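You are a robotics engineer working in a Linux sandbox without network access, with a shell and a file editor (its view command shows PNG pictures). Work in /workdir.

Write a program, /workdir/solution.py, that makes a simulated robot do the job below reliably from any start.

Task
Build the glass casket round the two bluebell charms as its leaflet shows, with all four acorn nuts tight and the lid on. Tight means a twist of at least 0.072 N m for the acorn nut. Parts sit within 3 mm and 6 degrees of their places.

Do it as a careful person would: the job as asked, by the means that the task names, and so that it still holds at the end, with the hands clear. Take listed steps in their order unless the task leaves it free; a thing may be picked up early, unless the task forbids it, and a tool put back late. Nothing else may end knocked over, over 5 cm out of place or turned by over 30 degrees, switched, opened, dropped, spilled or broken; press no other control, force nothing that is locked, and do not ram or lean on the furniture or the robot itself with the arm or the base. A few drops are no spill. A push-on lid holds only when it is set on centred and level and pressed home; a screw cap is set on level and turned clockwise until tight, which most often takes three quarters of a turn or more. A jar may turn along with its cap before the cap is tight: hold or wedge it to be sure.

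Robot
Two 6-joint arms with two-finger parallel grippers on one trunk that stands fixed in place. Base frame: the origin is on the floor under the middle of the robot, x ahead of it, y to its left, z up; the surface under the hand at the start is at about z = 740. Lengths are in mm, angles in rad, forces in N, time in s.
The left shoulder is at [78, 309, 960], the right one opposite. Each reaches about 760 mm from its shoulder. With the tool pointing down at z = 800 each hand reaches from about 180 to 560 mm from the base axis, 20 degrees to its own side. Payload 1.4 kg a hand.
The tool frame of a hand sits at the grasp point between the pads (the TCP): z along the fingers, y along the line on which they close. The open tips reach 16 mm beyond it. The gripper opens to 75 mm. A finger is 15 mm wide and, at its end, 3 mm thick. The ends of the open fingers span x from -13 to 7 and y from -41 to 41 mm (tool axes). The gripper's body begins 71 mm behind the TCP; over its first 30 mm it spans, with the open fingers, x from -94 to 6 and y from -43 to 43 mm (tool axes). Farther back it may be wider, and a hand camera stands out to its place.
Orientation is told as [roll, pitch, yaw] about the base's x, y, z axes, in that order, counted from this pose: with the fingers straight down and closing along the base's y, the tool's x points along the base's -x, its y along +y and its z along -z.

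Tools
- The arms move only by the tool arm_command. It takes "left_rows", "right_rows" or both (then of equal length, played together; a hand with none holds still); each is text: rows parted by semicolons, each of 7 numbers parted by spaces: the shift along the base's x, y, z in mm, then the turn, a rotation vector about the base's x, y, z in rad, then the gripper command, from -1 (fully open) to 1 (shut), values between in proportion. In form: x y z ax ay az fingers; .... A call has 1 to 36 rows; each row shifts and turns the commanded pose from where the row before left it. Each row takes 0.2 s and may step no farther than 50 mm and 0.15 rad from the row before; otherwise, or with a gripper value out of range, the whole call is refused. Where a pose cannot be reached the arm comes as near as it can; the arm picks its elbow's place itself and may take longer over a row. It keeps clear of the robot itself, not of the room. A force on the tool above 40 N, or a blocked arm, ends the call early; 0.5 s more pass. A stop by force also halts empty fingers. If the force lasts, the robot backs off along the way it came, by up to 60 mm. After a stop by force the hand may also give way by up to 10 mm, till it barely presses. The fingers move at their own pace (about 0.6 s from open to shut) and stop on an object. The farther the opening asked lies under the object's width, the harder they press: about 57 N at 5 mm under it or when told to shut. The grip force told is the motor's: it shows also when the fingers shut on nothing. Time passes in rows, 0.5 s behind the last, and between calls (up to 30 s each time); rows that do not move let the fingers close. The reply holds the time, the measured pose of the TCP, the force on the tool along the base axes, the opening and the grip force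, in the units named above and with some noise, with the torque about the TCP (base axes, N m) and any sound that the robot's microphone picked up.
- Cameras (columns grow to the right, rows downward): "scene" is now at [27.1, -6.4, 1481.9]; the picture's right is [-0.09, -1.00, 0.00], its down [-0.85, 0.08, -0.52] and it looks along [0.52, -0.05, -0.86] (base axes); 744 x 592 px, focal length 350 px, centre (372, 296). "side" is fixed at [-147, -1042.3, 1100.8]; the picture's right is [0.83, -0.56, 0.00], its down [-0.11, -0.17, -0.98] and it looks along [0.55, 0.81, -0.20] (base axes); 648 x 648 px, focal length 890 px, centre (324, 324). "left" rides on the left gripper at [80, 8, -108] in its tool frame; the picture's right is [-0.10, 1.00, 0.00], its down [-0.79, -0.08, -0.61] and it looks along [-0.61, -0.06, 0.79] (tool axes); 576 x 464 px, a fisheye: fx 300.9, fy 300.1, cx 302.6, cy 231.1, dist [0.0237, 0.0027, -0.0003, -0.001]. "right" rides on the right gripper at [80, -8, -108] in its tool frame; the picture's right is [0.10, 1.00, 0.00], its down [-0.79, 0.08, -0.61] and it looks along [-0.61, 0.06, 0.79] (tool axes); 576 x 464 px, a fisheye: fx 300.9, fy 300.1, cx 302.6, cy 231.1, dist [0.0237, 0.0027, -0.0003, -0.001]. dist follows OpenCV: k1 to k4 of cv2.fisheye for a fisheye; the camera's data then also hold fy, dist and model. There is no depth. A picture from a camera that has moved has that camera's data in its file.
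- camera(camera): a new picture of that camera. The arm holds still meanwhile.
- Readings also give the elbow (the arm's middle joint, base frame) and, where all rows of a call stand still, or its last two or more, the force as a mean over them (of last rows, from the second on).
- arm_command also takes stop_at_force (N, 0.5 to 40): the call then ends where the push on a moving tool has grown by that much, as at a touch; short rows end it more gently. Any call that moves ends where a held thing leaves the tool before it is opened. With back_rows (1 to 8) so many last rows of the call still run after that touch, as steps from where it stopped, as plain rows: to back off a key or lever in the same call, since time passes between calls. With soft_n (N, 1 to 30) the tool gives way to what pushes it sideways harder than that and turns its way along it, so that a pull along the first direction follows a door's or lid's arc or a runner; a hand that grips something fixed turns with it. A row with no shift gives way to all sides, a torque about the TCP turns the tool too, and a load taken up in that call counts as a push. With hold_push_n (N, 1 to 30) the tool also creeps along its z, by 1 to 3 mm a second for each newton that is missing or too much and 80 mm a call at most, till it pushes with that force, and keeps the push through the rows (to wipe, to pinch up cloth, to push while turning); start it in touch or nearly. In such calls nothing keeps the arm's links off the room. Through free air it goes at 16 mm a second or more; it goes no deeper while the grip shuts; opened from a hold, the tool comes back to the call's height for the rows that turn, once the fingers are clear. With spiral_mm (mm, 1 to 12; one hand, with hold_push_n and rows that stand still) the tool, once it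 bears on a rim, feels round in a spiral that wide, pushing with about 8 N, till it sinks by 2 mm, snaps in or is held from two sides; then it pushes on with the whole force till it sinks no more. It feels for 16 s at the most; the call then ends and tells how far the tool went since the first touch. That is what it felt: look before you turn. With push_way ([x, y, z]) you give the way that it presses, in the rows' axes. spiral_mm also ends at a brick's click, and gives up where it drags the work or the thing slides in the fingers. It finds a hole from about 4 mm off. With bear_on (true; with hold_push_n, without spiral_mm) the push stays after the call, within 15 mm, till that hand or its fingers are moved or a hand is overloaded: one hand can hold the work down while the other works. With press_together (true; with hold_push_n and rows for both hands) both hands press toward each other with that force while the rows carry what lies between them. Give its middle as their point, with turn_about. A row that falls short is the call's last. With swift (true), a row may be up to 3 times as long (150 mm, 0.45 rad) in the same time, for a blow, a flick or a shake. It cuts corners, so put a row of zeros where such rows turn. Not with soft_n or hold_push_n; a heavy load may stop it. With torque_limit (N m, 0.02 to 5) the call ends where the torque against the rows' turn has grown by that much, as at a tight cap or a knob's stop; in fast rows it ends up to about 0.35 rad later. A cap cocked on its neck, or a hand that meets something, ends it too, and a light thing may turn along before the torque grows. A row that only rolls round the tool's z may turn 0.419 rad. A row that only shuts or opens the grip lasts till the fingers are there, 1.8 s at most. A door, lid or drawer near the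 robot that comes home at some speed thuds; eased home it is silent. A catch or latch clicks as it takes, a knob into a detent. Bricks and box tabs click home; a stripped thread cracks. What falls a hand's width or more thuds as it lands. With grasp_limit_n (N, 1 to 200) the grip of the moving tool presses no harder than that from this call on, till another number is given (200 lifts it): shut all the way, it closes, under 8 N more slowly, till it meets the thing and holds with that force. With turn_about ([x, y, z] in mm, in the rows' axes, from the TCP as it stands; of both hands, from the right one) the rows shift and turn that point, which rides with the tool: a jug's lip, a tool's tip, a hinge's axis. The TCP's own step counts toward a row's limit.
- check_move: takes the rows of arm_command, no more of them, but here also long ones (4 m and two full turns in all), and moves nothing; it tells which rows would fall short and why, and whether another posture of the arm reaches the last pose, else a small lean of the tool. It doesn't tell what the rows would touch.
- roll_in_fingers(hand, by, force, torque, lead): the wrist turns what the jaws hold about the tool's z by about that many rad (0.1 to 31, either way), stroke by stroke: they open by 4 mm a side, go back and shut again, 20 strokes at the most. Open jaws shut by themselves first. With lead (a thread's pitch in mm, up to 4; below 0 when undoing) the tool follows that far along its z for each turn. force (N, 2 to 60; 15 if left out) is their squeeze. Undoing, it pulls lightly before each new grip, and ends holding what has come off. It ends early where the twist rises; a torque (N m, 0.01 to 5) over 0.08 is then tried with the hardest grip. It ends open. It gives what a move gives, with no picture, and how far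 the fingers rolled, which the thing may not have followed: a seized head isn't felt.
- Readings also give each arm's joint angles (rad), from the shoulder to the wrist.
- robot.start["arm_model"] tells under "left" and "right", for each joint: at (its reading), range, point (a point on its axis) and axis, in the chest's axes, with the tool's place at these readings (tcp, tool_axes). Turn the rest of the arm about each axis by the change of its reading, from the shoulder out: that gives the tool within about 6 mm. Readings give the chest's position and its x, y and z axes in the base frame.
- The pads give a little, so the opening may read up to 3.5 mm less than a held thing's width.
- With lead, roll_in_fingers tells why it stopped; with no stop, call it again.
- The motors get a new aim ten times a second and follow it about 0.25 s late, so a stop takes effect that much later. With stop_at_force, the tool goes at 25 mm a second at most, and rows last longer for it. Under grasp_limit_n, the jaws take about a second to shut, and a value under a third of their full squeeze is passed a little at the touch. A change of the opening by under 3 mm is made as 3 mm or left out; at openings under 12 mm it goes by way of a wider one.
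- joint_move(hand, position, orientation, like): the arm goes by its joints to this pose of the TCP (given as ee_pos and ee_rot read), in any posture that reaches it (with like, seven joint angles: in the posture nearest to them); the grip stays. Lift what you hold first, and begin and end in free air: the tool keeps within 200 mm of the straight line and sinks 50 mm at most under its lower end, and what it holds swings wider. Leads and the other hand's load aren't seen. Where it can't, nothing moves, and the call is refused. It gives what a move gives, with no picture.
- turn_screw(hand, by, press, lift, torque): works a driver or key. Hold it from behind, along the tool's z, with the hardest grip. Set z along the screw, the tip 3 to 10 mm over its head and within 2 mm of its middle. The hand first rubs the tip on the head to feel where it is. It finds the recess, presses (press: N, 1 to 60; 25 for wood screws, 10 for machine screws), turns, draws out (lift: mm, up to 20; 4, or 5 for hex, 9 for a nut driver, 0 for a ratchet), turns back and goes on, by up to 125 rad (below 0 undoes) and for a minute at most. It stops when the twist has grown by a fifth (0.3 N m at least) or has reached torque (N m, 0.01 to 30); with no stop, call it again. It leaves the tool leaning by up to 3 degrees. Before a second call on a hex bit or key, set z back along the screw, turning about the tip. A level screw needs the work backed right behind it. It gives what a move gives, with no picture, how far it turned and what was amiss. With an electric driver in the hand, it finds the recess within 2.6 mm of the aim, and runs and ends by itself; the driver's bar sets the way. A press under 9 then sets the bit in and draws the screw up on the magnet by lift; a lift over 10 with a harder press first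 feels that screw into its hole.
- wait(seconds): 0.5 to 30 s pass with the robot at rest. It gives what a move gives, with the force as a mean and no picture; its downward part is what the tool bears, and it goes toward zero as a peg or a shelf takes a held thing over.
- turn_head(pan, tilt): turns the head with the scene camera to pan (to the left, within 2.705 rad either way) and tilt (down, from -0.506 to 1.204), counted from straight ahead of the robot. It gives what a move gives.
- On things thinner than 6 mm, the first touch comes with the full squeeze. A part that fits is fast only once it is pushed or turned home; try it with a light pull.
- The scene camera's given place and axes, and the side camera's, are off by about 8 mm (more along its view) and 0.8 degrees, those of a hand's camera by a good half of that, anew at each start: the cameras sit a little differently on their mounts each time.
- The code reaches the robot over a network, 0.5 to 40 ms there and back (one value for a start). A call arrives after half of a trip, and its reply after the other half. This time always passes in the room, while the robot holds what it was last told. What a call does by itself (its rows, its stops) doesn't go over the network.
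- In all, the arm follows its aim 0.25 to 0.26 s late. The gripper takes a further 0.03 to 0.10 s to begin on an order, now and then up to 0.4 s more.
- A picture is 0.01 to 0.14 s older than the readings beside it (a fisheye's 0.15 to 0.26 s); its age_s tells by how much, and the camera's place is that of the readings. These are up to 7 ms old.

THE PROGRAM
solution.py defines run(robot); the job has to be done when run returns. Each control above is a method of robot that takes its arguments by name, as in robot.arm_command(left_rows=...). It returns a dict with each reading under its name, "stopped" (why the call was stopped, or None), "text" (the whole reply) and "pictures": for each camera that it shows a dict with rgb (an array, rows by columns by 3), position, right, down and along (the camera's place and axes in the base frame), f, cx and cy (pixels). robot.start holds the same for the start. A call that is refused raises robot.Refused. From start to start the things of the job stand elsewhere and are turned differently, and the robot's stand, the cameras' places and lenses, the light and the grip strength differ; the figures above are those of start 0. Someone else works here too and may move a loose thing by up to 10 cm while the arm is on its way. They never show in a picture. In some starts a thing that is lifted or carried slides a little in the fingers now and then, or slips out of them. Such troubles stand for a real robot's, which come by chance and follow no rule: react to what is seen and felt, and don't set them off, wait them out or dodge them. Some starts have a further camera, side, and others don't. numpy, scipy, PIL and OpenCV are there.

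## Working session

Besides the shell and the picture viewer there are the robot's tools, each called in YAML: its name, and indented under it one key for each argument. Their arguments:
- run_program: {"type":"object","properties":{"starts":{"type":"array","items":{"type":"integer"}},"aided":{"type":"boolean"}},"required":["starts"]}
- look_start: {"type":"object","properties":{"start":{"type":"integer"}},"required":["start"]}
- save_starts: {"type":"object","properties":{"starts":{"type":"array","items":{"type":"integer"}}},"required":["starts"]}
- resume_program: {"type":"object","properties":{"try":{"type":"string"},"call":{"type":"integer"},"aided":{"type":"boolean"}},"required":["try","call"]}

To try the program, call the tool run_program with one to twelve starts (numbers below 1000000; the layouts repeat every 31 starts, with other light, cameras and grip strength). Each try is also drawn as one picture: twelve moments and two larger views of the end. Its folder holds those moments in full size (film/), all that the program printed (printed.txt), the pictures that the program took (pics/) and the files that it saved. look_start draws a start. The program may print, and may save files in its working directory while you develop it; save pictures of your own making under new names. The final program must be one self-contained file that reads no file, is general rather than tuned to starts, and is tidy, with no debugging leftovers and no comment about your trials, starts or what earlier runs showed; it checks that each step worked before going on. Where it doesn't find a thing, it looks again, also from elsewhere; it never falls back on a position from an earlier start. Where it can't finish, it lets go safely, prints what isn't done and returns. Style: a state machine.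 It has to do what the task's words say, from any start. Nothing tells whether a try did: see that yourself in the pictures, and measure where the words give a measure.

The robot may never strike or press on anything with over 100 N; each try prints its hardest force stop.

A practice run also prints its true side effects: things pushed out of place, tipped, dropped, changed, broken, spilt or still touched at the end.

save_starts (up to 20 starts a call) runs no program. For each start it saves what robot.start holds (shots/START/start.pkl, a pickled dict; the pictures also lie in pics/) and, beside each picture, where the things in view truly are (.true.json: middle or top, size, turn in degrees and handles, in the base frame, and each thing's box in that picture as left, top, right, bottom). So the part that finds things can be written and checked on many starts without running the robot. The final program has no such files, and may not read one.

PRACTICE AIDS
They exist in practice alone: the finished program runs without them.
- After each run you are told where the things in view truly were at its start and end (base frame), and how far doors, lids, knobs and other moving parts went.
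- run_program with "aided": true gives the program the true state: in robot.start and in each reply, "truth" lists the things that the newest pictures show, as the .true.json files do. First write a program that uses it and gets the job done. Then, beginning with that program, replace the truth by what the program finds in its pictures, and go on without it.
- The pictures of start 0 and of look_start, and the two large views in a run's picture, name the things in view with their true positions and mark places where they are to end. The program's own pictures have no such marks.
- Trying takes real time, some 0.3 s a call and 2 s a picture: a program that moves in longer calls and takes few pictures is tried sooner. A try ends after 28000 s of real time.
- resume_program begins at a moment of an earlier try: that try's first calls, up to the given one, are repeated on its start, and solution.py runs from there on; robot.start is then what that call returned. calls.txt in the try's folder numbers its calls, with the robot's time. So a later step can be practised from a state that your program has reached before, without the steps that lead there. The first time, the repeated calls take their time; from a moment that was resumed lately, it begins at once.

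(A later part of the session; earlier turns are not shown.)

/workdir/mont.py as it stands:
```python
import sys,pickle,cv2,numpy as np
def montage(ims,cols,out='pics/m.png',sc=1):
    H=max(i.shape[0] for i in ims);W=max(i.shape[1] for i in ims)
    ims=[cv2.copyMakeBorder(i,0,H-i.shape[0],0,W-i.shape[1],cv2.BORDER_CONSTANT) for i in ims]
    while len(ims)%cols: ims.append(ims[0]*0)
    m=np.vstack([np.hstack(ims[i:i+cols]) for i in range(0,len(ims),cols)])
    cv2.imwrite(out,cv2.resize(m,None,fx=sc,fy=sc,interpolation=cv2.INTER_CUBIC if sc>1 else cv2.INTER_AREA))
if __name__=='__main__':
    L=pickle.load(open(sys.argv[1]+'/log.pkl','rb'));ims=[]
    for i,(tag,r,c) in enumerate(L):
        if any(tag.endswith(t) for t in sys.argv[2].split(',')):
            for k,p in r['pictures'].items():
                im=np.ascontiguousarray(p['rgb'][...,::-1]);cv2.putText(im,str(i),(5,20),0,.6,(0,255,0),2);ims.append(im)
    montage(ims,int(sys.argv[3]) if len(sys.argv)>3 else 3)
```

```bash
cd /workdir; cat src/h_worker.py src/i_reach.py
```

```text
# ---------------------------------------------------------------- fetching and seating parts

RADIUS = {"charm": 36, "nut": 22}


class Worker(Surveyor):
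    """Handles single parts, looking before each grasp and each fit."""

    site = attempt = None

    def confirm(self, view, thing):
        """Corrects a part's pose by a look from just above it. Tells how far off it was."""
        before, carrier = thing.pose, self.carrier(thing)
        if carrier is not None:
            if not sight(self, view, carrier) and not sight(self, view, carrier, within=110):
                raise Lost(carrier)
            spread = (2, 0.3, 0.05, 0.01, 0.002, 0.005) if thing.kind in PANES else (1, 1, 0.3, 0.01, 0.01, 0.02)
            fit = refine([view.brass(400) if thing.kind == "charm" else view], thing.shape, thing.pose, spread, 4, axes=thing.pose[:3, :3])
            say('   confirm', thing.kind, fit.score, dif(thing.pose, fit.pose))
            thing.pose, found = fit.pose, fit.score > 0.18
        elif thing.kind == "nut":
            found = self.confirm_nut(view, thing)
        elif thing.kind == "charm":
            view = view.lit(thing.place)
            starts = slide(view, thing.shape, [thing.pose], span_of(view, thing.middle, 6), True)
            fit = best(refine([view], thing.shape, T, (20, 20, 0.2, 0.002, 0.002, 0.03), 3) for T in starts)
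            say('   confirm charm', fit.score, fit.pose is not None and dif(thing.pose, fit.pose))
            found = fit.score > 0.18
            thing.pose = fit.pose if found else thing.pose
        elif rests(thing.kind, thing.pose):
            found = sight(self, view, thing, 25)
        else:
            fit = search(view, thing.shape, thing.pose, 25)
            found = fit.score > 0.25
            thing.put(fit.pose if found else thing.pose)
        if not found:
            raise Lost(thing)
        return norm(thing.place - before[:3, 3])

    def confirm_nut(self, view, nut):
        match, move = outline_match(view.brass(), nut.pose, span_of(view, nut.middle, 6))
        line = view.ray(view.pixel(nut.middle) + move) @ view.pose[:3, :3].T
        miss = np.cross(line, np.cross(view.pose[:3, 3] - nut.middle, line))
        say('   confirm nut', match, miss)
        if match < 0.35:
            return False
        nut.views = nut.views + [view]
        fit = fit_nut(self.scene, nut.views, nut.middle, 7, stands(nut))
        say('   refit nut', fit.score, dif(nut.pose, fit.pose))
        if fit.pose[:3, 2] @ nut.pose[:3, 2] < 0.9:
            nut.pose = fit.pose
            raise Trouble("a nut lies otherwise than it seemed to")
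        nut.pose = shift(*miss[:2]) @ nut.pose
        return True

    def take_hold(self, thing, plan):
        arm, grip = plan.arm, plan.grip
        say('take', thing.kind, arm.name, 'tilt', round(grip.tilt / DEG), 'cost', plan.cost, show(thing.pose), '->', show(plan.target))
        arm.grip, self.attempt = 1 - grip.opening / 37.5, (thing, plan)
        for _ in range(3):
            arm.travel(above(arm, thing.pose @ grip.pose, {"nut": 28, "charm": 28, "rack": 60}.get(thing.kind, 42)))
            if self.confirm(arm.look(), thing) < 8:
                break
        if arm.spare(thing.pose @ grip.pose) < 3:
            raise Trouble("the %s is out of reach" % thing.kind)
        grasp(arm, thing, grip)
        arm.plan, arm.origin = plan, thing.pose
        return arm

    def fetch(self, thing, plan):
        """Picks a part up the way that the plan says, and lifts it clear."""
        arm, carrier = self.take_hold(thing, plan), self.carrier(thing)
        if carrier is not None:
            seat, carrier.anchor = carrier.parts.pop(thing), None
            if carrier.kind == "rack":
                thing.groove = seat
        if thing.kind == "charm" or stands(thing):
            self.measure_hold(arm)
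        arm.rise(30)
        return arm

    def measure_hold(self, arm):
        """Looks where a charm or nut has come to sit between the pads, while its height is still known."""
        arm.send([], hold=1)
        thing, view = arm.held, arm.look()
        T = arm.pose @ arm.hold
        fit = refine([view.brass(400) if thing.kind == "charm" else view], thing.shape, T, (2, 0.3, 0.1, 0.005, 0.005, 0.04), 6,
                     axes=rz(heading(arm.pose @ pose(DOWN))))
        say('   gripped', thing.kind, fit.score, fit.count, dif(arm.hold, inv(arm.pose) @ fit.pose))
        if fit.score > 0.2:
            arm.hold = inv(arm.pose) @ fit.pose

    def check_hold(self, arm, view, loose=1.0):
        """Corrects the pose of the held part, which may have slid down or swung between the pads."""
        thing, T = arm.held, arm.pose @ arm.hold
        if thing.kind in (*PANES, "nut"):
            return
        spread, axes = np.array((3, 1, 3, 0.03, 0.05, 0.02)) * loose, arm.pose[:3, :3]
        if thing.kind == "charm":
            view, spread, axes = view.brass(400), (0.3, 0.2, 0.5, 0.005, 0.02, 0.01), rz(heading(arm.pose @ pose(DOWN)))
        elif abs(T[:3, 2] @ unit(T[:3, 3] - view.pose[:3, 3])) < 0.35:
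            spread = spread / 5
        fit, pads = refine([view], thing.shape, T, spread, 6, axes=axes), arm.pose @ shift(1, 0, 13)
        starts = [shift(z=-drop) @ pads @ pose(ry(swing)) @ inv(pads) @ T
                  for drop in np.arange(0, 9, 1.5) for swing in np.arange(-24, 25, 3) * DEG]
        rival = best(refine([view], thing.shape, start, spread, 6, axes=axes) for start in slide(view, thing.shape, starts, 1)[:8])
        say('   hold', thing.kind, fit.score, fit.count, dif(arm.hold, inv(arm.pose) @ fit.pose), rival.score, rival.count, rival.pose is not None and dif(fit.pose, rival.pose))
        if rival.score > fit.score + 0.07 and rival.score * rival.count > 1.1 * fit.score * fit.count:
            fit = rival
        if fit.score > 0.2:
            arm.hold = inv(arm.pose) @ fit.pose

    def set_down(self, arm, target):
        """Sets the held part on the table or its board."""
        thing = arm.held
        arm.travel(above(arm, target @ inv(arm.hold), 25))
        if thing.kind not in SMALL:
            self.check_hold(arm, arm.look(), 1 + (thing.kind == "rim"))
            if arm.spare(target @ inv(arm.hold)) < 5 or arm.room(target @ inv(arm.hold), table=False) < -3:
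                arm.hold = inv(arm.plan.grip.pose)
            arm.settle(above(arm, target @ inv(arm.hold), 10), (1.5, 1.5, 4), 1.5 * DEG, 3)
        press_down(arm, target @ inv(arm.hold), 0)
        say('   down', dif(target, arm.pose @ arm.hold))
        release(arm, arm.plan.grip.opening)
        if thing.kind != "nut" or stands(thing):
            thing.put(flat(*thing.place[:2], target[2, 3] if thing.kind == "rim" else TABLE, heading(thing.pose)))
        thing.studied = False

    def look_again(self, arm, thing):
        """Finds a large part that the hand has just let go of."""
        arm.send([], hold=1)
        view = arm.look()
        if not sight(self, view, thing, 25) and not sight(self, view, thing, within=60, turn=0.5):
            raise Lost(thing)

    def shift_to(self, thing, chosen):
        if chosen is None:
            raise Trouble("no way to move the " + thing.kind)
        self.set_down(self.fetch(thing, chosen), chosen.target)

    def peek(self, arm, hover):
        """Finds the casket from beside a pose in which the held part would hide it."""
        aside = [arm.within_reach(shift(*side * unit(hover[:2, 1]), rise) @ hover) for rise in (15, 45) for side in (90, -90)]
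        for T in sorted(aside, key=lambda T: 1000 * (arm.spare(T) < 8 or arm.room(T) < 12) + 10 * T[2, 3] + arm.distance(T[:3, 3]))[:2]:
            arm.travel(T)
            view = arm.look()
            self.check_hold(arm, view)
            if sight(self, view, self.base, 12, 0.25) or sight(self, view, self.base, within=110, turn=0.8):
                return
        raise Lost(self.base)

    def line_up(self, arm, seat, height, within, holder=None):
        """Brings the held part to that height over its seat in the casket, by looks. Gives the hand's pose at the seat."""
        holder, hides = holder or self.base, arm.held.kind in COVERS
        hover = max(height + 16, STUD_TOP + 6 - seat[2, 3])

        def goal(z):
            return shift(z=z) @ holder.pose @ seat @ inv(arm.hold)

        if hides:
            self.peek(arm, goal(hover))
        arm.travel(above(arm, goal(0), hover))
        for k in range(6):
            view = arm.look()
            self.check_hold(arm, view)
            if not sight(self, view, holder, 5 if k or hides else 12, 0.25) and not hides:
                raise Lost(holder)
            miss = between(arm.pose @ arm.hold, goal(height) @ arm.hold)
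            say('   miss', miss[:3], miss[3:] / DEG)
            if k and norm(miss[:2]) < within * (0.9 + 0.1 * k) and abs(miss[5]) < within / 60 and abs(miss[2]) < 2.5:
                break
            if arm.spare(goal(0)) < 2:
                raise Trouble("the %s cannot be seated as it is held" % arm.held.kind)
            if k == 0:
                if hover > height + 16:
                    arm.settle(goal(hover - 10), (1, 1, 3), 0.8 * DEG, 4)
                arm.glide(goal(height + 1), pace=6, hold=1)
            arm.settle(goal(height), (0.6 * within, 0.6 * within, 1.5), within / 90, 8)
            arm.send([], hold=1)
        holder.anchor = None
        return goal(0)

    def insert(self, arm, seat, entry, within, press=3.0, holder=None):
        """Slides the held part to its seat. `entry` is how far above it the part begins to go in."""
        for attempt in range(3):
            goal = self.line_up(arm, seat, entry + 3 + 3 * attempt, within, holder)
            inside = shift(z=entry - 3) @ goal
            short = press_down(arm, inside, 1, beyond=1)
            say('   entry', short, dif(inside, arm.pose))
            for radius in (3.5, 5.0):
                if short > 0.5:
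                    wiggle(arm, radius)
                    short = press_down(arm, inside, 2, beyond=1, follow=False)
                    say('   wiggle', short, dif(inside, arm.pose))
            if short <= 0.5:
                short = press_down(arm, goal, press)
                say('   end', short, dif(goal, arm.pose))
                if short < max(2, entry / 4):
                    return arm.relax(9)
            arm.rise(entry + 14 + goal[2, 3] - arm.pose[2, 3], 6)
        raise Trouble("the %s does not go to its seat" % arm.held.kind)

    def inspect(self, arm, thing):
        """From above a part in the casket, and then from the side, looks how it sits. Gives its pose in the casket."""
        arm.send([], hold=1)
        views, roll = [], wrap(heading(arm.pose @ pose(DOWN)) - arm.azimuth(thing.place))
        for turn in (None, roll - 1.3 * np.sign(roll), roll / 2, -roll / 2):
            if turn is not None:
                arm.travel(arm.viewpoint(thing.middle, turn, distance=70))
            view = arm.look()
            if sight(self, view, self.base, 12, 0.25) or sight(self, view, self.base, within=60):
                views.append(view)
            if len(views) == 2:
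                break
        if not views:
            raise Lost(self.base)
        for view in views:
            register(view, self.base)
        if thing.kind in PANES:
            spread, starts = (1, 1, 3, 0.02, 0.02, 0.005), [shift(z=z) @ thing.pose for z in range(0, 46, 3)]
        else:
            views = [view.lit(thing.place) for view in views]
            spread, starts = (3, 3, 2, 0.05, 0.05, 0.08), [thing.pose] + slide(views[0], thing.shape, [thing.pose], 16, True)
        fits = [refine(views, thing.shape, T, spread, 6) for T in starts]
        fit = best(fits) if best(fits).score > fits[0].score + 0.03 else fits[0]
        say('   inspect', thing.kind, fit.score, fit.count, dif(self.base.parts[thing], inv(self.base.pose) @ fit.pose))
        if fit.score < 0.18:
            del self.base.parts[thing]
            raise Lost(thing)
        return inv(self.base.pose) @ fit.pose

    def put_back(self, arm):
        """Returns the held part to where it can lie."""
        thing = arm.held
        if thing.kind in PANES:
            rack = self.scene.one("rack")
            self.insert(arm, thing.groove, 12, 0.9, 1, rack)
            release(arm, 14)
            rack.parts[thing] = thing.groove
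        elif thing.kind == "rack":
            release(arm, arm.plan.grip.opening, 60)
        elif thing is self.base or thing.kind == "rim" and rests("rim", arm.origin):
            self.set_down(arm, arm.origin)
        else:
            poses = [T for T, _ in self.resting_poses(thing) if reach_cost(arm, T @ inv(arm.hold)) < 5 and arm.room(T @ inv(arm.hold), table=False) > 5]
            if not poses:
                raise Trouble("no place to put the %s down" % thing.kind)
            self.set_down(arm, poses[0])

    def spots(self, thing, count=24, arms=None, yaw=0.0):
        """Poses at free places on the table that lie well for the arms, with what speaks against each."""
        casket = self.site or self.base
        free = np.minimum(self.scene.free_around(GRID, [thing]), casket.distance(np.c_[GRID, np.full(len(GRID), TABLE + 4)]) - 25)
        if thing.kind in SMALL:
            free -= RADIUS[thing.kind]
        else:
            outline = apply(flat(0, 0, 0, yaw), frame(*thing.solids[:, 1, :2].max(0), 0, 16))[:, :2]
            cells = (GRID[:, None] + outline - GRID[0]) / GRID_PITCH
            chart = free.reshape(-1, int(np.ptp(GRID[:, 1]) / GRID_PITCH) + 1)
            free = np.minimum(free, map_coordinates(chart, cells.T, order=1).min(0) - 4)
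        near = np.min([norm(GRID - shoulder(arm.side)[:2], axis=1) for arm in arms or self.arms], axis=0)
        far = np.max([norm(GRID - shoulder(arm.side)[:2], axis=1) for arm in self.arms], axis=0)
        cost = (np.maximum(near - 380, 0) + np.maximum(260 - near, 0)) / 25 + np.maximum(far - 400, 0) / 150
        cost += np.maximum(20 - free, 0) / 5
        cost[free < 0] = np.inf
        found = []
        for _ in range(count):
            i = cost.argmin()
            if cost[i] < np.inf:
                found.append((flat(*GRID[i], TABLE, yaw), cost[i]))
                cost[norm(GRID - GRID[i], axis=1) < 30] = np.inf
        return found

    def resting_poses(self, thing, ways=None, arms=None):
        """Other poses on the table, with their costs; with `ways`, those from which one of these leads on."""
        yaws = np.arange(12) * np.pi / 6
        if thing.kind not in SMALL:
            poses = [(T @ pose(rz(turn)), cost) for yaw in yaws[:6] + heading(self.scene.one("rim board").pose)
                     for T, cost in self.spots(thing, 16, arms, yaw) for turn in HALVES]
        elif thing.kind == "nut" and not stands(thing):
            poses = [(lying(T[:2, 3], yaw, TABLE), cost) for T, cost in self.spots(thing, arms=arms) for yaw in yaws]
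        else:
            poses = [(T @ pose(rz(yaw)), cost) for T, cost in self.spots(thing, arms=arms) for yaw in yaws]
        poses = [(T, cost + (0 if ways is None else onward_cost(ways, T)) + 10 * (norm(T[:3, 3] - thing.place) < 25)) for T, cost in poses]
        return sorted((entry for entry in poses if entry[1] < np.inf), key=lambda entry: entry[1])

    def put_aside(self, thing):
        if thing.kind in SMALL and not thing.studied:
            self.study(thing)
        self.shift_to(thing, plan(self, thing, self.resting_poses(thing)))

    def plan_for(self, thing, seats):
        """A plan that takes a part to one of its seats in the casket, if need be after laying it down elsewhere."""
        targets = [(self.base.pose @ seat, 0) for seat in seats]
        for k in range(4):
            if thing.kind in SMALL and not thing.studied and self.carrier(thing) is None:
                self.study(thing)
            choices = seating_grips(thing)
            chosen = plan(self, thing, targets, choices, end_cost=seating_cost)
            if chosen is not None and (chosen.cost < 20 + 10 * k or self.carrier(thing) is not None):
                return chosen
            staging = plan(self, thing, self.resting_poses(thing, endings(self, thing, targets, choices)))
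            if staging is not None:
                self.shift_to(thing, staging)
            elif chosen is not None:
                return chosen
            else:
                self.free(thing)
        raise Trouble("no way to bring the %s to its seat" % thing.kind)


# ---------------------------------------------------------------- things beyond reach

def hook_pose(place, direction, bar, aside, pitch, margin):
    """Pose of the rim round a place, with one bar on the table `margin` beyond it and the rest pitched up."""
    inner, half = (31, 51) if bar % 2 else (51, 31)
    edge = flat(*place[:2], TABLE + 0.5, direction) @ shift(margin + 13, aside * (half - margin))
    return edge @ pose(ry(pitch)) @ shift(-inner - 13) @ pose(rz(-bar * np.pi / 2))


class Gatherer(Worker):
    """Brings into reach what lies too far: small things with the rim as a rake, panes by sliding their rack."""

    rack_home = None

    def free(self, thing):
        """Makes a thing that cannot be picked up as it lies easier to get at."""
        loose = [other for other in self.scene.all("cushion", "lid", *SMALL) if other is not thing and self.carrier(other) is None]
        for other in sorted(loose, key=lambda other: norm(other.place - thing.place))[:3]:
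            if pick_cost(self, other) < np.inf and pick_cost(self, thing, [other]) < pick_cost(self, thing) - 5:
                return self.put_aside(other)
        if thing.kind not in SMALL or self.carrier(self.scene.one("rim")) is not None:
            raise Trouble("the %s cannot be reached" % thing.kind)
        self.rake(thing)

    def free_run(self, arm, thing, direction):
        """The places through which a small thing can be drawn in that direction."""
        radius = 18 if thing.kind == "charm" else 10
        ignore = self.scene.all(*SMALL) + self.scene.all("nut board") * bool(thing.corners()[:, 2].max() > TABLE + 17)
        run = thing.middle + np.outer(np.arange(0, 161, 8), rz(direction)[:, 0])
        room = self.scene.free_around(run, ignore)
        stop = (room < min(radius + 4, room[0] - 1)) | (np.array([arm.distance(p) for p in run]) < 570)
        return run[:np.r_[stop, True].argmax()]

    def rake_path(self, arm, grip, thing, start, run):
        """The rim's poses while it draws a thing along the run, as far as rim and hand stay clear."""
        skin, small, path, lift = Thing("rim", None).skin(), self.scene.all("rim", *SMALL), [], 0
        highest = 10 if thing.corners()[:, 2].max() > TABLE + 17 else 1.5
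        for place in run:
            T = shift(*(place - run[0])) @ start
            while self.scene.clearance(apply(shift(z=lift) @ T, skin), small, table=False) < 1 and lift <= highest:
                lift += 1
            T = shift(z=lift) @ T
            hand = placed(arm.side, T @ grip.pose, hand_points(13))
            if lift > highest or self.scene.clearance(hand, small, table=False) < 1.5 or arm.spare(T @ grip.pose) < 8:
                break
            path.append(T)
        return path

    def plan_rake(self, thing):
        """The best way to drop the rim over a thing and draw it nearer: a plan, and the rim's path."""
        rim, arm, radius = self.scene.one("rim"), self.nearest_arm(thing.middle), 17 if thing.kind == "charm" else 9
        outward, skin, starts = arm.azimuth(thing.middle), rim.skin(), []
        for grip in rake_grips():
            T = rim.pose @ grip.pose
            cost = reach_cost(arm, T) + room_cost(arm, T, grip.opening, rim, self.scene.all("rim board"))
            bars = [bar for bar in range(4) if rz(bar * np.pi / 2)[:, 0] @ grip.pose[:3, 3] < 0 and cost < np.inf]
            for bar, turn, aside, pitch, margin in itertools.product(
                    bars, np.arange(-48, 49, 8) * DEG, (-1, 0, 1), np.arange(0, 19, 3) * DEG, (3.5, 6, 10)):
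                start = hook_pose(thing.middle, outward + turn, bar, aside, pitch, radius + margin)
                total = cost + reach_cost(arm, start @ grip.pose) * 1.5 + 25 / margin + 10 * pitch
                if total < np.inf and apply(start @ grip.pose, BULK_POINTS)[:, 2].min() > TABLE + 7:
                    starts.append((total, grip, start, outward + turn, margin))
        runs = {k: self.free_run(arm, thing, outward + np.pi + k * 8 * DEG) for k in range(-7, 8)}
        chosen, route, least = None, None, np.inf
        for cost, grip, start, direction, margin in sorted(starts, key=lambda entry: entry[0]):
            if cost >= least:
                break
            landing = apply(start, skin)
            room = min(self.scene.clearance(landing, [rim, thing], table=False),
                       self.scene.clearance(landing, self.scene.all("rim", "nut board", "rim board", *SMALL), table=False) - 4)
            if room < 1:
                continue
            cost += max(4 - room, 0) + 4 * (thing.distance(landing).min() < 1)
            for k, run in runs.items():
                askew = abs(outward + k * 8 * DEG - direction)
                if askew > 25 * DEG or len(run) < 4 or cost + 8 * askew + max(arm.distance(run[-1]) - 610, 0) / 3 >= least:
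                    continue
                path = self.rake_path(arm, grip, thing, start, run)
                end = run[max(len(path) - 2, 0)]
                total = cost + 8 * askew + max(arm.distance(end) - 610, 0) / 3
                if len(path) > 3 and total < least:
                    chosen, route, least = Plan(arm, grip, start, total), (path, end), total
        return chosen, route

    def rake(self, thing):
        rim = self.scene.one("rim")
        chosen, route = self.plan_rake(thing)
        if chosen is None:
            raise Trouble("the %s cannot be raked" % thing.kind)
        path, end = route
        arm = self.fetch(rim, chosen)
        arm.travel(above(arm, path[0] @ inv(arm.hold), 30))
        self.check_hold(arm, arm.look(), 2)
        goals = [T @ inv(arm.hold) for T in path]
        if arm.spare(goals[0]) < 4:
            goals = [T @ chosen.grip.pose for T in path]
        arm.settle(shift(z=15) @ goals[0], (1.5, 1.5, 3), 1.0 * DEG, 5)
        say('   rake over', dif(goals[0], arm.pose), arm.spare(goals[0]))
        press_down(arm, goals[0], 0, beyond=1.5)
        say('   rake down', dif(goals[0], arm.pose)); arm.send([], hold=1); arm.look()
        for goal in goals[1:]:
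            if arm.glide(shift(z=-1.5) @ goal, hold=0):
                break
        say('   rake end', dif(goals[-1], arm.pose)); arm.send([], hold=1); arm.look()
        arm.nudge(4 * unit(path[0][:3, 3] - path[-1][:3, 3]), hold=0)
        arm.rise(35)
        thing.put(shift(*(end - thing.middle)) @ thing.pose)
        for other in self.scene.all(*SMALL):
            other.studied &= norm(other.place - thing.place) > 150
        self.set_down(arm, arm.origin)
        self.study(thing)

    def rack_cost(self, rack, T):
        """What speaks against sliding the rack to a pose."""
        step, footprint = between(rack.pose, T), np.array(frame(65, 95, 0, 16))
        way = [moved(rack.pose, step * u) for u in np.linspace(0, 1, 7)[1:]]
        points = np.vstack([apply(A, footprint) for A in way]) + 4 * UP
        now = self.scene.clearance(apply(rack.pose, footprint) + 4 * UP, [rack, *rack.parts], table=False)
        room = self.scene.clearance(points, [rack, *rack.parts], table=False)
        if room < min(4, now - 1) or self.scene.inside([T[:3, 3]])[0] < 55:
            return np.inf
        return max(15 - room, 0) / 3 + max(-self.scene.inside(apply(T, footprint)).min(), 0) / 8

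    def plan_rack(self):
        """A plan that slides the rack to where the panes that are left can be picked up."""
        rack, targets, least = self.scene.one("rack"), [], np.inf
        pane = max(rack.parts, key=lambda pane: self.nearest_arm(pane.place).distance(pane.place))
        steps = itertools.product(range(-180, 21, 10), range(-150, 151, 15), [0], [0], [0], np.arange(-48, 49, 12) * DEG)
        for cost, step in sorted(((norm(step[:2]) / 12 + 8 * abs(step[5]), step) for step in steps)):
            T = moved(rack.pose, np.array(step))
            there = T @ rack.parts[pane]
            arm = self.nearest_arm(there[:3, 3])
            if cost < least + 3 and arm.distance(there[:3, 3]) < 625:
                cost += min(grip.cost + 2 * reach_cost(arm, there @ grip.pose) for grip in grips(pane))
                cost += self.rack_cost(rack, T) if cost < least + 3 else np.inf
                if cost < np.inf:
                    targets.append((T, cost))
                    least = min(least, cost)
        chosen = plan(self, rack, targets, rail_grips())
        if chosen is None:
            inward = self.nearest_arm(rack.place).azimuth(rack.place) + np.pi
            targets = [shift(*45 * rz(inward + a)[:, 0]) @ rack.pose for a in (0, 0.3, -0.3, 0.6, -0.6)]
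            chosen = plan(self, rack, [(T, self.rack_cost(rack, T) + k) for k, T in enumerate(targets)],
                          [grip for lean in (8, -8) for grip in rail_grips(lean * DEG)])
        return chosen

    def plan_rack_home(self):
        rack = self.scene.one("rack")
        step = between(self.rack_home, rack.pose)
        targets = [moved(self.rack_home, step * (*[min(left / norm(step[:3]), 1)] * 3, 0, 0, 0)) for left in (0, 12, 24, 34)]
        return plan(self, rack, [(T, 2 * k + min(self.rack_cost(rack, T), 50)) for k, T in enumerate(targets)], rail_grips())

    def slide_rack(self, chosen):
        rack = self.scene.one("rack")
        if chosen is None:
            raise Trouble("no way to slide the rack")
        arm = self.take_hold(rack, chosen)
        self.rack_home = rack.pose if self.rack_home is None else self.rack_home
        start, goal = arm.pose, chosen.target @ inv(arm.hold)
        step = between(start, goal)
        count = int(max(norm(step[:3]) / 15, abs(step[5]) / 0.1)) + 1
        for u in np.r_[np.arange(1, count + 1) / count, 1]:
            if arm.glide(moved(start, step * u), pace=5, hold=0) or norm(arm.aim[:3, 3] - arm.reading[:3, 3]) > 18:
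                break
        say('   slid', dif(goal, arm.pose), arm.force)
        release(arm, chosen.grip.opening, 65)
        rack.put(flat(*rack.place[:2], TABLE, heading(rack.pose)))
        self.look_again(arm, rack)
```

```bash
cd /workdir; cat src/g_survey.py; cat lib.py | head -120
```

```text
# ---------------------------------------------------------------- knowing where everything is

LARGE = ("base", "cushion", "rack", "rim", "lid")
PANES = ("long pane", "short pane")
SMALL = {"charm": 2, "nut": 4}
HEAD_VIEWS = ((0, 0.95), (-0.4, 1.05), (0.4, 1.05), (0, 0.7))
LEAST_SCORE = {"charm": 0.27, "nut": 0.8}


class Surveyor(Rig):
    """Finds the large things with the head's camera, and the small ones with those of the hands."""

    def __init__(self, robot):
        super().__init__(robot)
        self.head_error = np.eye(4)

    @property
    def base(self):
        return self.scene.one("base")

    def carrier(self, thing):
        return next((other for other in self.scene.things if thing in other.parts), None)

    def nearest_arm(self, place):
        return min(self.arms, key=lambda arm: arm.distance(place))

    def head_view(self, pan, tilt):
        for arm in self.arms:
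            if not arm.parked:
                arm.park()
        self.call("turn_head", pan=pan, tilt=tilt)
        view = View(self.robot.camera(camera="scene")["pictures"]["scene"])
        view.pose = self.head_error @ view.pose
        return view

    def take_stock(self):
        for angles in HEAD_VIEWS:
            found = lay_out(self.head_view(*angles))
            missing = [kind for kind in LARGE if not found.all(kind)]
            if not missing:
                self.scene.things, self.scene.outline = found.things, found.outline
                return
        raise Trouble("not found: " + ", ".join(missing))

    def calibrate_arms(self):
        """Calibrates both arms, and brings what only the head has seen into line with what they saw."""
        large = self.scene.all(*LARGE)
        surveyed = {thing: thing.pose for thing in self.scene.things}
        outline = np.c_[self.scene.outline, np.zeros(len(self.scene.outline))]
        for arm in self.arms:
            calibrate(self, arm, [self.base] + sorted(set(large) - {self.base}, key=lambda thing: arm.distance(thing.place))[:2])
            seen = [thing for thing in large if thing.anchor is not None]
            if len(seen) < 2:
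                raise Trouble("the %s hand's camera does not find the parts" % arm.name)
            change = rigid_match(np.array([surveyed[thing][:3, 3] for thing in seen]), np.array([thing.place for thing in seen]))
            for thing in self.scene.things:
                if thing.anchor is None and thing.kind not in ("slab", "guard") and self.carrier(thing) is None:
                    thing.put(change @ surveyed[thing])
            self.scene.outline = apply(change, outline)[:, :2].astype(np.float32)
        self.head_error, self.calibrated = change @ self.head_error, True
        self.scene.one("rim board").put(shift(z=TABLE - self.scene.one("rim").place[2]) @ self.scene.one("rim").pose)

    def review(self, angles=HEAD_VIEWS[0], radius=150):
        """Finds anew, with the head's camera, the large things that have been moved. Gives the picture."""
        view, held = self.head_view(*angles), [arm.held for arm in self.arms]
        for thing in self.scene.all(*LARGE):
            if thing in held or self.carrier(thing) is not None:
                continue
            others = [other for other in self.scene.things if other not in (thing, *thing.parts)
                      and other.kind not in (*SMALL, "rim board")]
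            chart, paint = chart_of(self.scene, view, others, 0), paint_of(thing)
            here, fit = chart.locate(paint, thing.pose, 12, 0.08), chart.locate(paint, thing.pose, radius, np.pi / 2)
            say('   review', thing.kind, here.score, fit.score, dif(thing.pose, fit.pose))
            if fit.score > max(here.score + 0.12, 0.4):
                thing.put(fit.pose)
                thing.anchor = None
                if thing.kind == "rim" and norm((thing.place - self.scene.one("rim board").place)[:2]) > 40:
                    thing.put(chart.locate(paint, shift(z=TABLE - thing.place[2]) @ thing.pose, 20, 0.1).pose)
        return view

    def overviews(self, arm):
        """Poses from which a hand's camera looks down on the table."""
        poses = [hand_pose(shoulder(arm.side) + rz(azimuth) @ (r, 0, z), azimuth + turn, tilt)
                 for azimuth in np.arange(-40, 81, 15) * DEG * -arm.side for r in (240, 330, 420, 510) for z in (-40, 60)
                 for turn in (0, 1.3, -1.3) for tilt in (0, 0.3)]
        return [T for T in poses if arm.spare(T) > SPARE and T[0, 3] > 200 and arm.room(T) > 30]

    def is_new(self, kind, place, but=None, share=1.0):
        return all(norm((thing.middle - place)[:2]) > share * (14, 26, 30)[(thing.kind, kind).count("charm")]
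                   for thing in self.scene.all(*SMALL) if thing is not but)

    def strangers(self, view, but=None, close=True, everywhere=False):
        """Nuts and charms in a picture that are not known yet, as (kind, place); and the view that was searched."""
        low = self.scene.all(*SMALL, "nut board")
        chart = chart_of(self.scene, view, [thing for thing in self.scene.things if thing not in low], 3 if close else 1, everywhere)
        for board in self.scene.all("nut board") if close else ():
            fit = refine([chart.view.showing(40 * chart.tints["table"])], board.shape, board.pose, (3, 3, 0.01, 1e-4, 1e-4, 0.01), 4)
            board.pose = fit.pose if fit.score > 0.3 else board.pose
        found = []
        for _, kind, place in chart.small_things(close):
            if everywhere:
                for _ in range(2):
                    place = view.on_level(view.pixel(place), levels_at(self.scene, place, 0)[-1] + 9)
            room = self.scene.free_around(place[None], low + self.scene.all(*PLATES, *PANES) * everywhere)[0]
            if abs(place[1]) < 560 and room > 1 and self.is_new(kind, place, but):
                found.append((kind, place))
        return found, chart.view

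    def missing(self):
        return [kind for kind, count in SMALL.items() for _ in range(count - len(self.scene.all(kind)))]

    def search_table(self, centre, dropped=False):
        """Looks over the table, first near that place, until all charms and nuts are known."""
        found, blanks = self.strangers(self.review(), close=False)[0], []
        spots = GRID[self.scene.free_around(GRID, self.scene.all(*SMALL, *PLATES, *PANES)) > 4]
        weight = 1 / (1 + (norm(spots - centre[:2], axis=1) / 150) ** 2)
        poses = [(arm, T) for arm in self.arms if arm.held is None for T in self.overviews(arm)]

        def overlooked(view, margin):
            return np.all([overlooks(view, spots + margin * corner) for corner in CORNERS], axis=0)

        def gain(arm, T):
            arm.open_view.pose = T @ arm.mount
            return weight[overlooked(arm.open_view, 8)].sum() * (0.6 if arm.parked else 1)

        for k in range(16):
            say('overview', k, [(k, p[:2].round()) for k, p in found])
            for kind, place in found:
                fresh = self.is_new(kind, place) and sum(norm(place - blank) < 20 for blank in blanks) < 2
                if self.missing() and fresh and not self.take_in(kind, place):
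                    blanks.append(place)
            if not self.missing():
                return
            if k == 6:
                found = self.strangers(self.review(HEAD_VIEWS[1]), close=False)[0]
                continue
            arm, T = poses.pop(np.argmax([gain(*entry) for entry in poses]))
            arm.grip = -1.0
            arm.travel(T)
            found, view = self.strangers(arm.look(), everywhere=dropped or k > 3)
            weight[overlooked(arm.open_view, 8)] *= 0.3
            weight[overlooked(view, 14)] *= 0.1
        raise Trouble("not found: a " + " and a ".join(self.missing()))

    def take_in(self, kind, place):
        """Studies what may be a charm or nut, and keeps it if it is one."""
        thing = self.scene.add(kind, flat(*place[:2], levels_at(self.scene, place, 0.1)[-1], 0))
        try:
            self.study(thing, SMALL)
        except Lost:
            self.scene.things.remove(thing)
            return False
        kin = [other for other in self.scene.all(thing.kind) if other is not thing]
        if len(kin) == SMALL[thing.kind]:
            # One too many: one of the others has been moved since it was seen.
            loose = [other for other in kin if self.carrier(other) is None]
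            self.scene.things.remove(min(loose or [thing], key=lambda other: norm(other.place - thing.place)))
        return True

    def study(self, thing, kinds=()):
        """Looks at a charm or nut from two sides, to tell how it lies and which of the kinds it is."""
        views, free, upright = [], [arm for arm in self.arms if arm.held is None], stands(thing) and not kinds
        for turn in (0.7, -0.9):
            _, T, arm = min(((*arm.overlook(thing.middle, turn), arm) for arm in free),
                            key=lambda way: way[0] + 0.1 * way[2].distance(thing.middle) + 1000 * bool(views and way[2] is not views[0].arm))
            if T is None:
                raise Lost(thing, "cannot be looked at")
            arm.grip = -1.0
            arm.travel(T)
            views.append(arm.look())
            place, spread = thing.middle, 8
            if len(views) == 1 or not thing.studied:
                near = [other for _, other in self.strangers(views[-1], thing)[0] if norm(other - place) < 45]
                place, spread = min(near, key=lambda other: norm(other - thing.middle), default=place), 18
            thing.studied, hope = False, 0
            for kind in kinds or [thing.kind]:
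                fit = fit_nut(self.scene, views, place, spread, upright) if kind == "nut" else fit_charm(self.scene, views, place, spread)
                say('   study', arm.name[0], kind, fit.score, fit.pose is not None and show(fit.pose), place[:2].round())
                merit = fit.score / LEAST_SCORE[kind] / (1 if kinds else 0.85)
                hope = max(hope, merit)
                if merit > 1 and self.is_new(kind, fit.pose[:3, 3], thing, 0.6):
                    thing.become(kind, fit.pose)
                    thing.studied, thing.views = True, views
                    break
            if hope < 0.5:
                break
        if not thing.studied:
            raise Lost(thing)

    def look_at(self, place, turn, distance=110):
        """A picture of a place by the nearer of the free hands."""
        arm = min(self.arms, key=lambda arm: (arm.held is not None, arm.distance(place)))
        arm.grip = -1.0
        arm.travel(arm.viewpoint(place, turn, distance=distance))
        return arm.look()

    def find_again(self, thing):
        """Seeks a large part that has been moved or has fallen."""
        fallen = []
        for angles, turn in zip(HEAD_VIEWS, (0.3, -0.9, 1.0)):
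            self.review(angles, 250)
            view = self.look_at(thing.place + 15 * UP, turn, 130)
            apart = view if thing is self.base else view.without(*self.base.bodies())
            if sight(self, apart, thing, 25) or sight(self, apart, thing, within=110, turn=np.pi / 2):
                return
            fallen.append(fit_fallen(self.scene, view, thing, thing.place))
            say('   fallen', thing.kind, fallen[-1].score, fallen[-1].pose is not None and show(fallen[-1].pose))
            if best(fallen).score > 0.5 - 0.08 * len(fallen):
                thing.put(best(fallen).pose)
                return
        raise Lost(thing, "is not found")
import glob,pickle,json,sys,os,time
for f in sorted(glob.glob('/workdir/src/*.py')): exec(compile(open(f).read(),f,'exec'))
np.set_printoptions(precision=2,suppress=True,linewidth=170)
from mont import montage
def show(T): return '(%.1f %.1f %.1f yaw %.1f slant %.1f)'%(*T[:3,3],heading(T)/DEG,slant(T)/DEG)
_logs={}
def logof(run):
    if run not in _logs: _logs[run]={e['index']:e for e in pickle.load(open(f'/workdir/runs/{run}/log.pkl','rb'))}
    return _logs[run]
def getview(run,i):
    e=logof(run)[i]
    if 'rgb' not in e['lens']: return oldview(run,i)
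    v=View({**e['lens'],'rgb':cv2.imdecode(e['lens']['rgb'],1)});v.pose=e['pose'];v.e=e;v.gap=e['gap'];v.tool=e['tool'];v.index=i
    v.things={}
    for k,T in e['things']: v.things.setdefault(k,[]).append(T)
    for s in gripper_solids(e['gap']): v.hide(apply(inv(e['mount']),s))
    return v
def dif(A,B):
    e=between(A,B);return '(%.2f %.2f %.2f | %.2f %.2f %.2f)'%(*e[:3],*e[3:]/DEG)
def bgr(v): return np.ascontiguousarray(v.rgb[...,::-1])
def sheet(run,idx,cols=3,sc=1):
    ims=[]
    for i in idx or logof(run):
        a=bgr(getview(run,i));cv2.putText(a,str(i),(5,22),0,.7,(0,0,255),2);ims.append(a)
    montage(ims,cols,sc=sc)
def picfile(run,i):
    calls=[l.split() for l in open(f'/workdir/runs/{run}/calls.txt')];cams=[int(c[0]) for c in calls if 'camera' in c]
    fs=sorted([f for f in glob.glob(f'/workdir/runs/{run}/pics/*.png') if int(os.path.basename(f).split('_')[0])>0],key=lambda f:int(os.path.basename(f).split('_')[0]))
    if len(fs)==len(cams): return fs[cams.index(i)]
    p=logof(run)[i]['lens']['position']
    return min(fs,key=lambda f:norm(np.array(json.load(open(f[:-4]+'.json')).get('position',(0,0,0)))-p))
def oldview(run,i):
    e=logof(run)[i];f=picfile(run,i)
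    v=View({**e['lens'],'rgb':np.ascontiguousarray(cv2.imread(f)[...,::-1])});v.pose=e['pose'];v.e=e
    if 'mount' in e:
        v.gap=e['gap']
        for s in gripper_solids(e['gap']): v.hide(apply(inv(e['mount']),s))
    return v
def zoom(v,box,s,gain=1.3):
    x0,y0,x1,y1=box
    a=cv2.warpAffine(np.ascontiguousarray(v.rgb[...,::-1]),np.array([[1/s,0,x0],[0,1/s,y0]]),(int((x1-x0)*s),int((y1-y0)*s)),flags=cv2.INTER_CUBIC|cv2.WARP_INVERSE_MAP)
    return (255*(a/255.)**(1/gain)).astype(np.uint8)
def dots(a,uv,box,s,col,r=1):
    for u in np.reshape(uv,(-1,2)): cv2.circle(a,tuple(np.round((u-box[:2])*s*8).astype(int)),int(8*r),col,-1,cv2.LINE_AA,3)
def draw(v,shape,T,s=None,box=None,gain=1.3,W=750):
    P,uv,t,n=edge_pixels(v,shape,T);off,st=nearest_edges(v,uv,t,n,2,1)
    box=np.array((*(uv.min(0)-10),*(uv.max(0)+10)) if box is None else box,float)
    s=s or W/max(box[2]-box[0],(box[3]-box[1])*1.3)
    a=zoom(v,box,s,gain);ok=(abs(off)<.7)&(st>0);dots(a,uv[ok],box,s,(0,255,0));dots(a,uv[~ok],box,s,(0,0,255));return a
def moves(run,lo=0,hi=1e9):
    for m in pickle.load(open(f'/workdir/runs/{run}/moves.pkl','rb')):
        if lo<=m['call']<=hi:
            s=1 if m['arm']=='left' else -1
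            a=forward(s,m['qa']);r=forward(s,m['q'])
            print(m['call'],m['arm'][0],'K' if m['known'] else '?',m['n'],m['hold'],np.round(m['pose'][:3,3],1),'lag',np.round(r[:3,3]-a[:3,3],1),'F',m['force'],m['gap'],m['opt'] or '')
def load(path):
    G=globals()
    class U(pickle.Unpickler):
        def persistent_load(s,i): return None if i in('!robot','!none') or type(i) is tuple else G[i]
    return U(open('/workdir/runs/'+path,'rb')).load()[1]
def plot(sc,extra=(),s=1.0,pts=()):
    a=np.full((int(800*s),int(1300*s),3),255,np.uint8)
    px=lambda P:np.round(np.c_[(550-P[:,1])*s,(900-P[:,0])*s]).astype(np.int32)
    if sc.outline is not None: cv2.polylines(a,[px(np.array(sc.outline))],True,(255,120,0),1)
    for side in(1,-1):
        for r in(460,525,680): cv2.circle(a,tuple(px(shoulder(side)[None])[0].tolist()),int(r*s),(220,220,220),1)
    for t in list(sc.things)+list(extra):
        for lo,hi in t.solids: cv2.polylines(a,[cv2.convexHull(px(apply(t.pose,box_corners(lo,hi))))],True,(0,0,255) if t in extra else (0,0,0) if t.kind in SOLIDS else (0,150,0),1)
    for p in pts: cv2.circle(a,tuple(px(np.array(p)[None])[0].tolist()),3,(255,0,255),-1)
    return a
def world(v):
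    sc=Scene();sc.things=[Thing(k,T) for k,T in v.e['things']];b=sc.one('base')
    for t in sc.things:
        s=inv(b.pose)@t.pose
        if t is not b and t.kind in('cushion','charm','long pane','short pane','rim','nut') and (abs(s[:2,3])<(62,42)).all() and 5<s[2,3]<63 and not(v.e['hold'] is not None and norm((v.tool@v.e['hold'])[:3,3]-t.place)<4 and v.gap<60): b.parts[t]=s
    return sc
def heldthing(v,sc): return min(sc.things,key=lambda t:norm((v.tool@v.e['hold'])[:3,3]-t.place))
def isheld(v,sc):
    if v.e['hold'] is None or v.gap>62: return None
    h=heldthing(v,sc);return h if norm((v.tool@v.e['hold'])[:3,3]-h.place)<.01 else None
def upgrade(w):
    old=w.__dict__.pop('seated',[])
    for t in w.scene.things:
        t.__dict__.setdefault('seated',t in old);t.__dict__.setdefault('failures',[])
    if not w.scene.all('guard'): w.scene.add('guard',np.eye(4))
    return w
_load=load
def load(path):
    w,s=_load(path);return upgrade(w),s
```

```bash
cd /workdir; cut -c1-230 runs/037_start69/detail.txt | head -120; ls runs/037_start69
```

```text
[264] STATE fit_charms 0 473.8
[264] take charm right tilt 45 cost 22.89 (665.1 -111.8 739.8 yaw -70.1 slant 0.0) -> (364.0 168.0 740.0 yaw -90.0 slant 0.0)
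[267]    confirm charm 0.23 (-7.53 -7.44 -0.15 | -0.00 0.05 -0.54)
[269]    confirm charm 0.29 (1.17 -2.36 -0.10 | -0.01 0.04 -0.21)
[277]    touch -4.2 (1.03 -0.08 -4.20 | 0.20 -0.12 0.04)
[280] fit_charms: the charm was missed by the fingers
[280] 
[280] CHECKPOINT 0280_recover
[280] STATE recover 22 505.4
[283]    review lid 0.92 0.92 (1.00 -15.50 0.00 | 0.00 0.00 -0.74)
[283]    review base 0.95 0.95 (-5.00 1.00 0.00 | 0.00 0.00 -2.53)
[283]    review rack 0.63 0.63 (0.50 0.00 0.00 | 0.00 0.00 -1.10)
[283]    review rim 0.82 0.82 (-4.50 0.50 0.00 | 0.00 0.00 -0.33)
[283] overview 0 [('charm', array([ 688., -127.])), ('nut', array([489.,  22.])), ('nut', array([ 321., -478.])), ('nut', array([ 349., -479.])), ('nut', array([ 406., -479.])), ('nut', array([ 376., -479.])), ('nut', array([ 394.
[285]    study r charm 0.43 (688.9 -125.2 739.8 yaw -73.3 slant 0.0) [ 687. -127.]
[288]    study r charm 0.34 (688.4 -123.4 739.9 yaw -74.0 slant 0.0) [ 689. -125.]
[288] CHECKPOINT 0288_fit_charms
[288] STATE fit_charms 45 532.5
[288] take charm right tilt 45 cost 25.14 (688.4 -123.4 739.9 yaw -74.0 slant 0.0) -> (364.0 168.0 740.0 yaw -90.0 slant 0.0)
[290]    confirm charm 0.24 (-8.99 -4.47 -0.09 | 0.02 0.02 -0.26)
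[292]    confirm charm 0.3 (0.37 -2.63 -0.20 | -0.01 0.04 0.82)
[297]    touch -4.91 (-0.81 -0.39 -4.91 | -0.16 0.22 0.05)
[300] fit_charms: the charm was missed by the fingers
[300] 
[300] CHECKPOINT 0300_recover
[300] STATE recover 59 553.2
[303]    review lid 0.92 0.92 (1.00 -15.50 0.00 | 0.00 0.00 -0.74)
[303]    review base 0.95 0.95 (-5.00 2.00 0.00 | 0.00 0.00 0.74)
[303]    review rack 0.62 0.61 (0.00 0.00 0.00 | 0.00 0.00 -1.10)
[303]    review rim 0.83 0.83 (-4.50 0.50 0.00 | 0.00 0.00 -0.33)
[303] overview 0 [('charm', array([ 705., -136.])), ('nut', array([489.,  22.])), ('nut', array([ 321., -478.])), ('nut', array([ 349., -479.])), ('nut', array([ 406., -479.])), ('nut', array([ 376., -479.]))]
[305]    study r charm 0.42 (705.0 -134.5 739.8 yaw -73.3 slant 0.0) [ 703. -135.]
[308]    study r charm 0.35 (703.6 -132.8 739.8 yaw -74.0 slant 0.0) [ 705. -135.]
[308] CHECKPOINT 0308_fit_charms
[308] STATE fit_charms 81 580.7
[308] take charm right tilt 45 cost 28.92 (703.6 -132.8 739.8 yaw -74.0 slant 0.0) -> (364.0 168.0 740.0 yaw -90.0 slant 0.0)
[310]    confirm charm 0.22 (-8.61 -3.85 -0.10 | 0.02 0.02 -0.62)
[312]    confirm charm 0.3 (-0.16 -3.11 -0.12 | -0.02 0.03 1.00)
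[316]    touch -5.15 (-1.03 -0.54 -5.15 | -0.19 0.03 0.17)
[320] fit_charms: the charm was missed by the fingers
[320] 
[320] CHECKPOINT 0320_recover
[320] STATE recover 96 601.2
[323]    review lid 0.92 0.92 (1.00 -15.50 0.00 | 0.00 0.00 -0.74)
[323]    review base 0.95 0.95 (-5.00 2.00 0.00 | 0.00 0.00 0.74)
[323]    review rack 0.61 0.61 (0.00 0.00 0.00 | 0.00 0.00 -1.10)
[323]    review rim 0.82 0.82 (-4.50 0.50 0.00 | 0.00 0.00 -0.33)
[323] overview 0 [('charm', array([ 718., -146.])), ('nut', array([489.,  22.])), ('nut', array([ 319., -478.])), ('nut', array([ 400., -481.])), ('nut', array([ 349., -479.])), ('nut', array([ 376., -479.]))]
[325]    study r charm 0.4 (718.9 -144.3 739.8 yaw -74.7 slant 0.0) [ 717. -146.]
[328]    study r charm 0.36 (716.7 -143.1 739.9 yaw -75.3 slant 0.0) [ 719. -144.]
[328] CHECKPOINT 0328_fit_charms
[328] STATE fit_charms 117 628.6
[328] take rim right tilt 55 cost 6.68 (576.5 -8.6 757.0 yaw 89.7 slant 0.0) -> (701.8 -159.5 757.1 yaw 37.4 slant 15.0)
[330]    fit rim 0.38 184 (-2.33 -3.67 -3.63 | -0.63 -0.05 0.12)
[330] sight right rim True (-2.85 -3.94 -1.39 | 0.00 0.00 0.32) None 10
[343]    hold rim 0.36 129 (1.75 -0.21 0.77 | -0.01 0.18 0.19) 0.58 100 (-1.75 -0.15 -5.38 | -2.86 4.15 0.50)
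[345]    rake over (0.92 -0.53 15.68 | 0.32 -0.19 -0.16) 58.38
[353]    rake down (0.22 -0.39 -2.19 | 0.44 -0.98 -0.44)
[366]    rake end (0.61 0.38 -0.96 | 0.09 0.01 -0.13)
[373]    hold rim 0.71 100 (0.07 0.00 -0.27 | 0.08 0.01 -0.02) 0.71 100 (-0.66 0.10 -0.01 | -0.00 -0.03 0.17)
[386]    down (2.47 0.72 -2.77 | 0.25 0.00 -0.25)
[390]    study r charm 0.08 (687.0 -177.1 746.3 yaw 38.4 slant 19.9) [ 661. -200.]
[390] fit_charms: the charm is not where it was
[390] 
[390] CHECKPOINT 0390_recover
[390] END recover setbacks 4 tight 0 seated 2
calls.txt
ck_0280_recover.pkl
ck_0288_fit_charms.pkl
ck_0300_recover.pkl
ck_0308_fit_charms.pkl
ck_0320_recover.pkl
ck_0328_fit_charms.pkl
ck_0390_recover.pkl
detail.txt
film
film.png
log.pkl
moves.pkl
pics
printed.txt
solution.py
```

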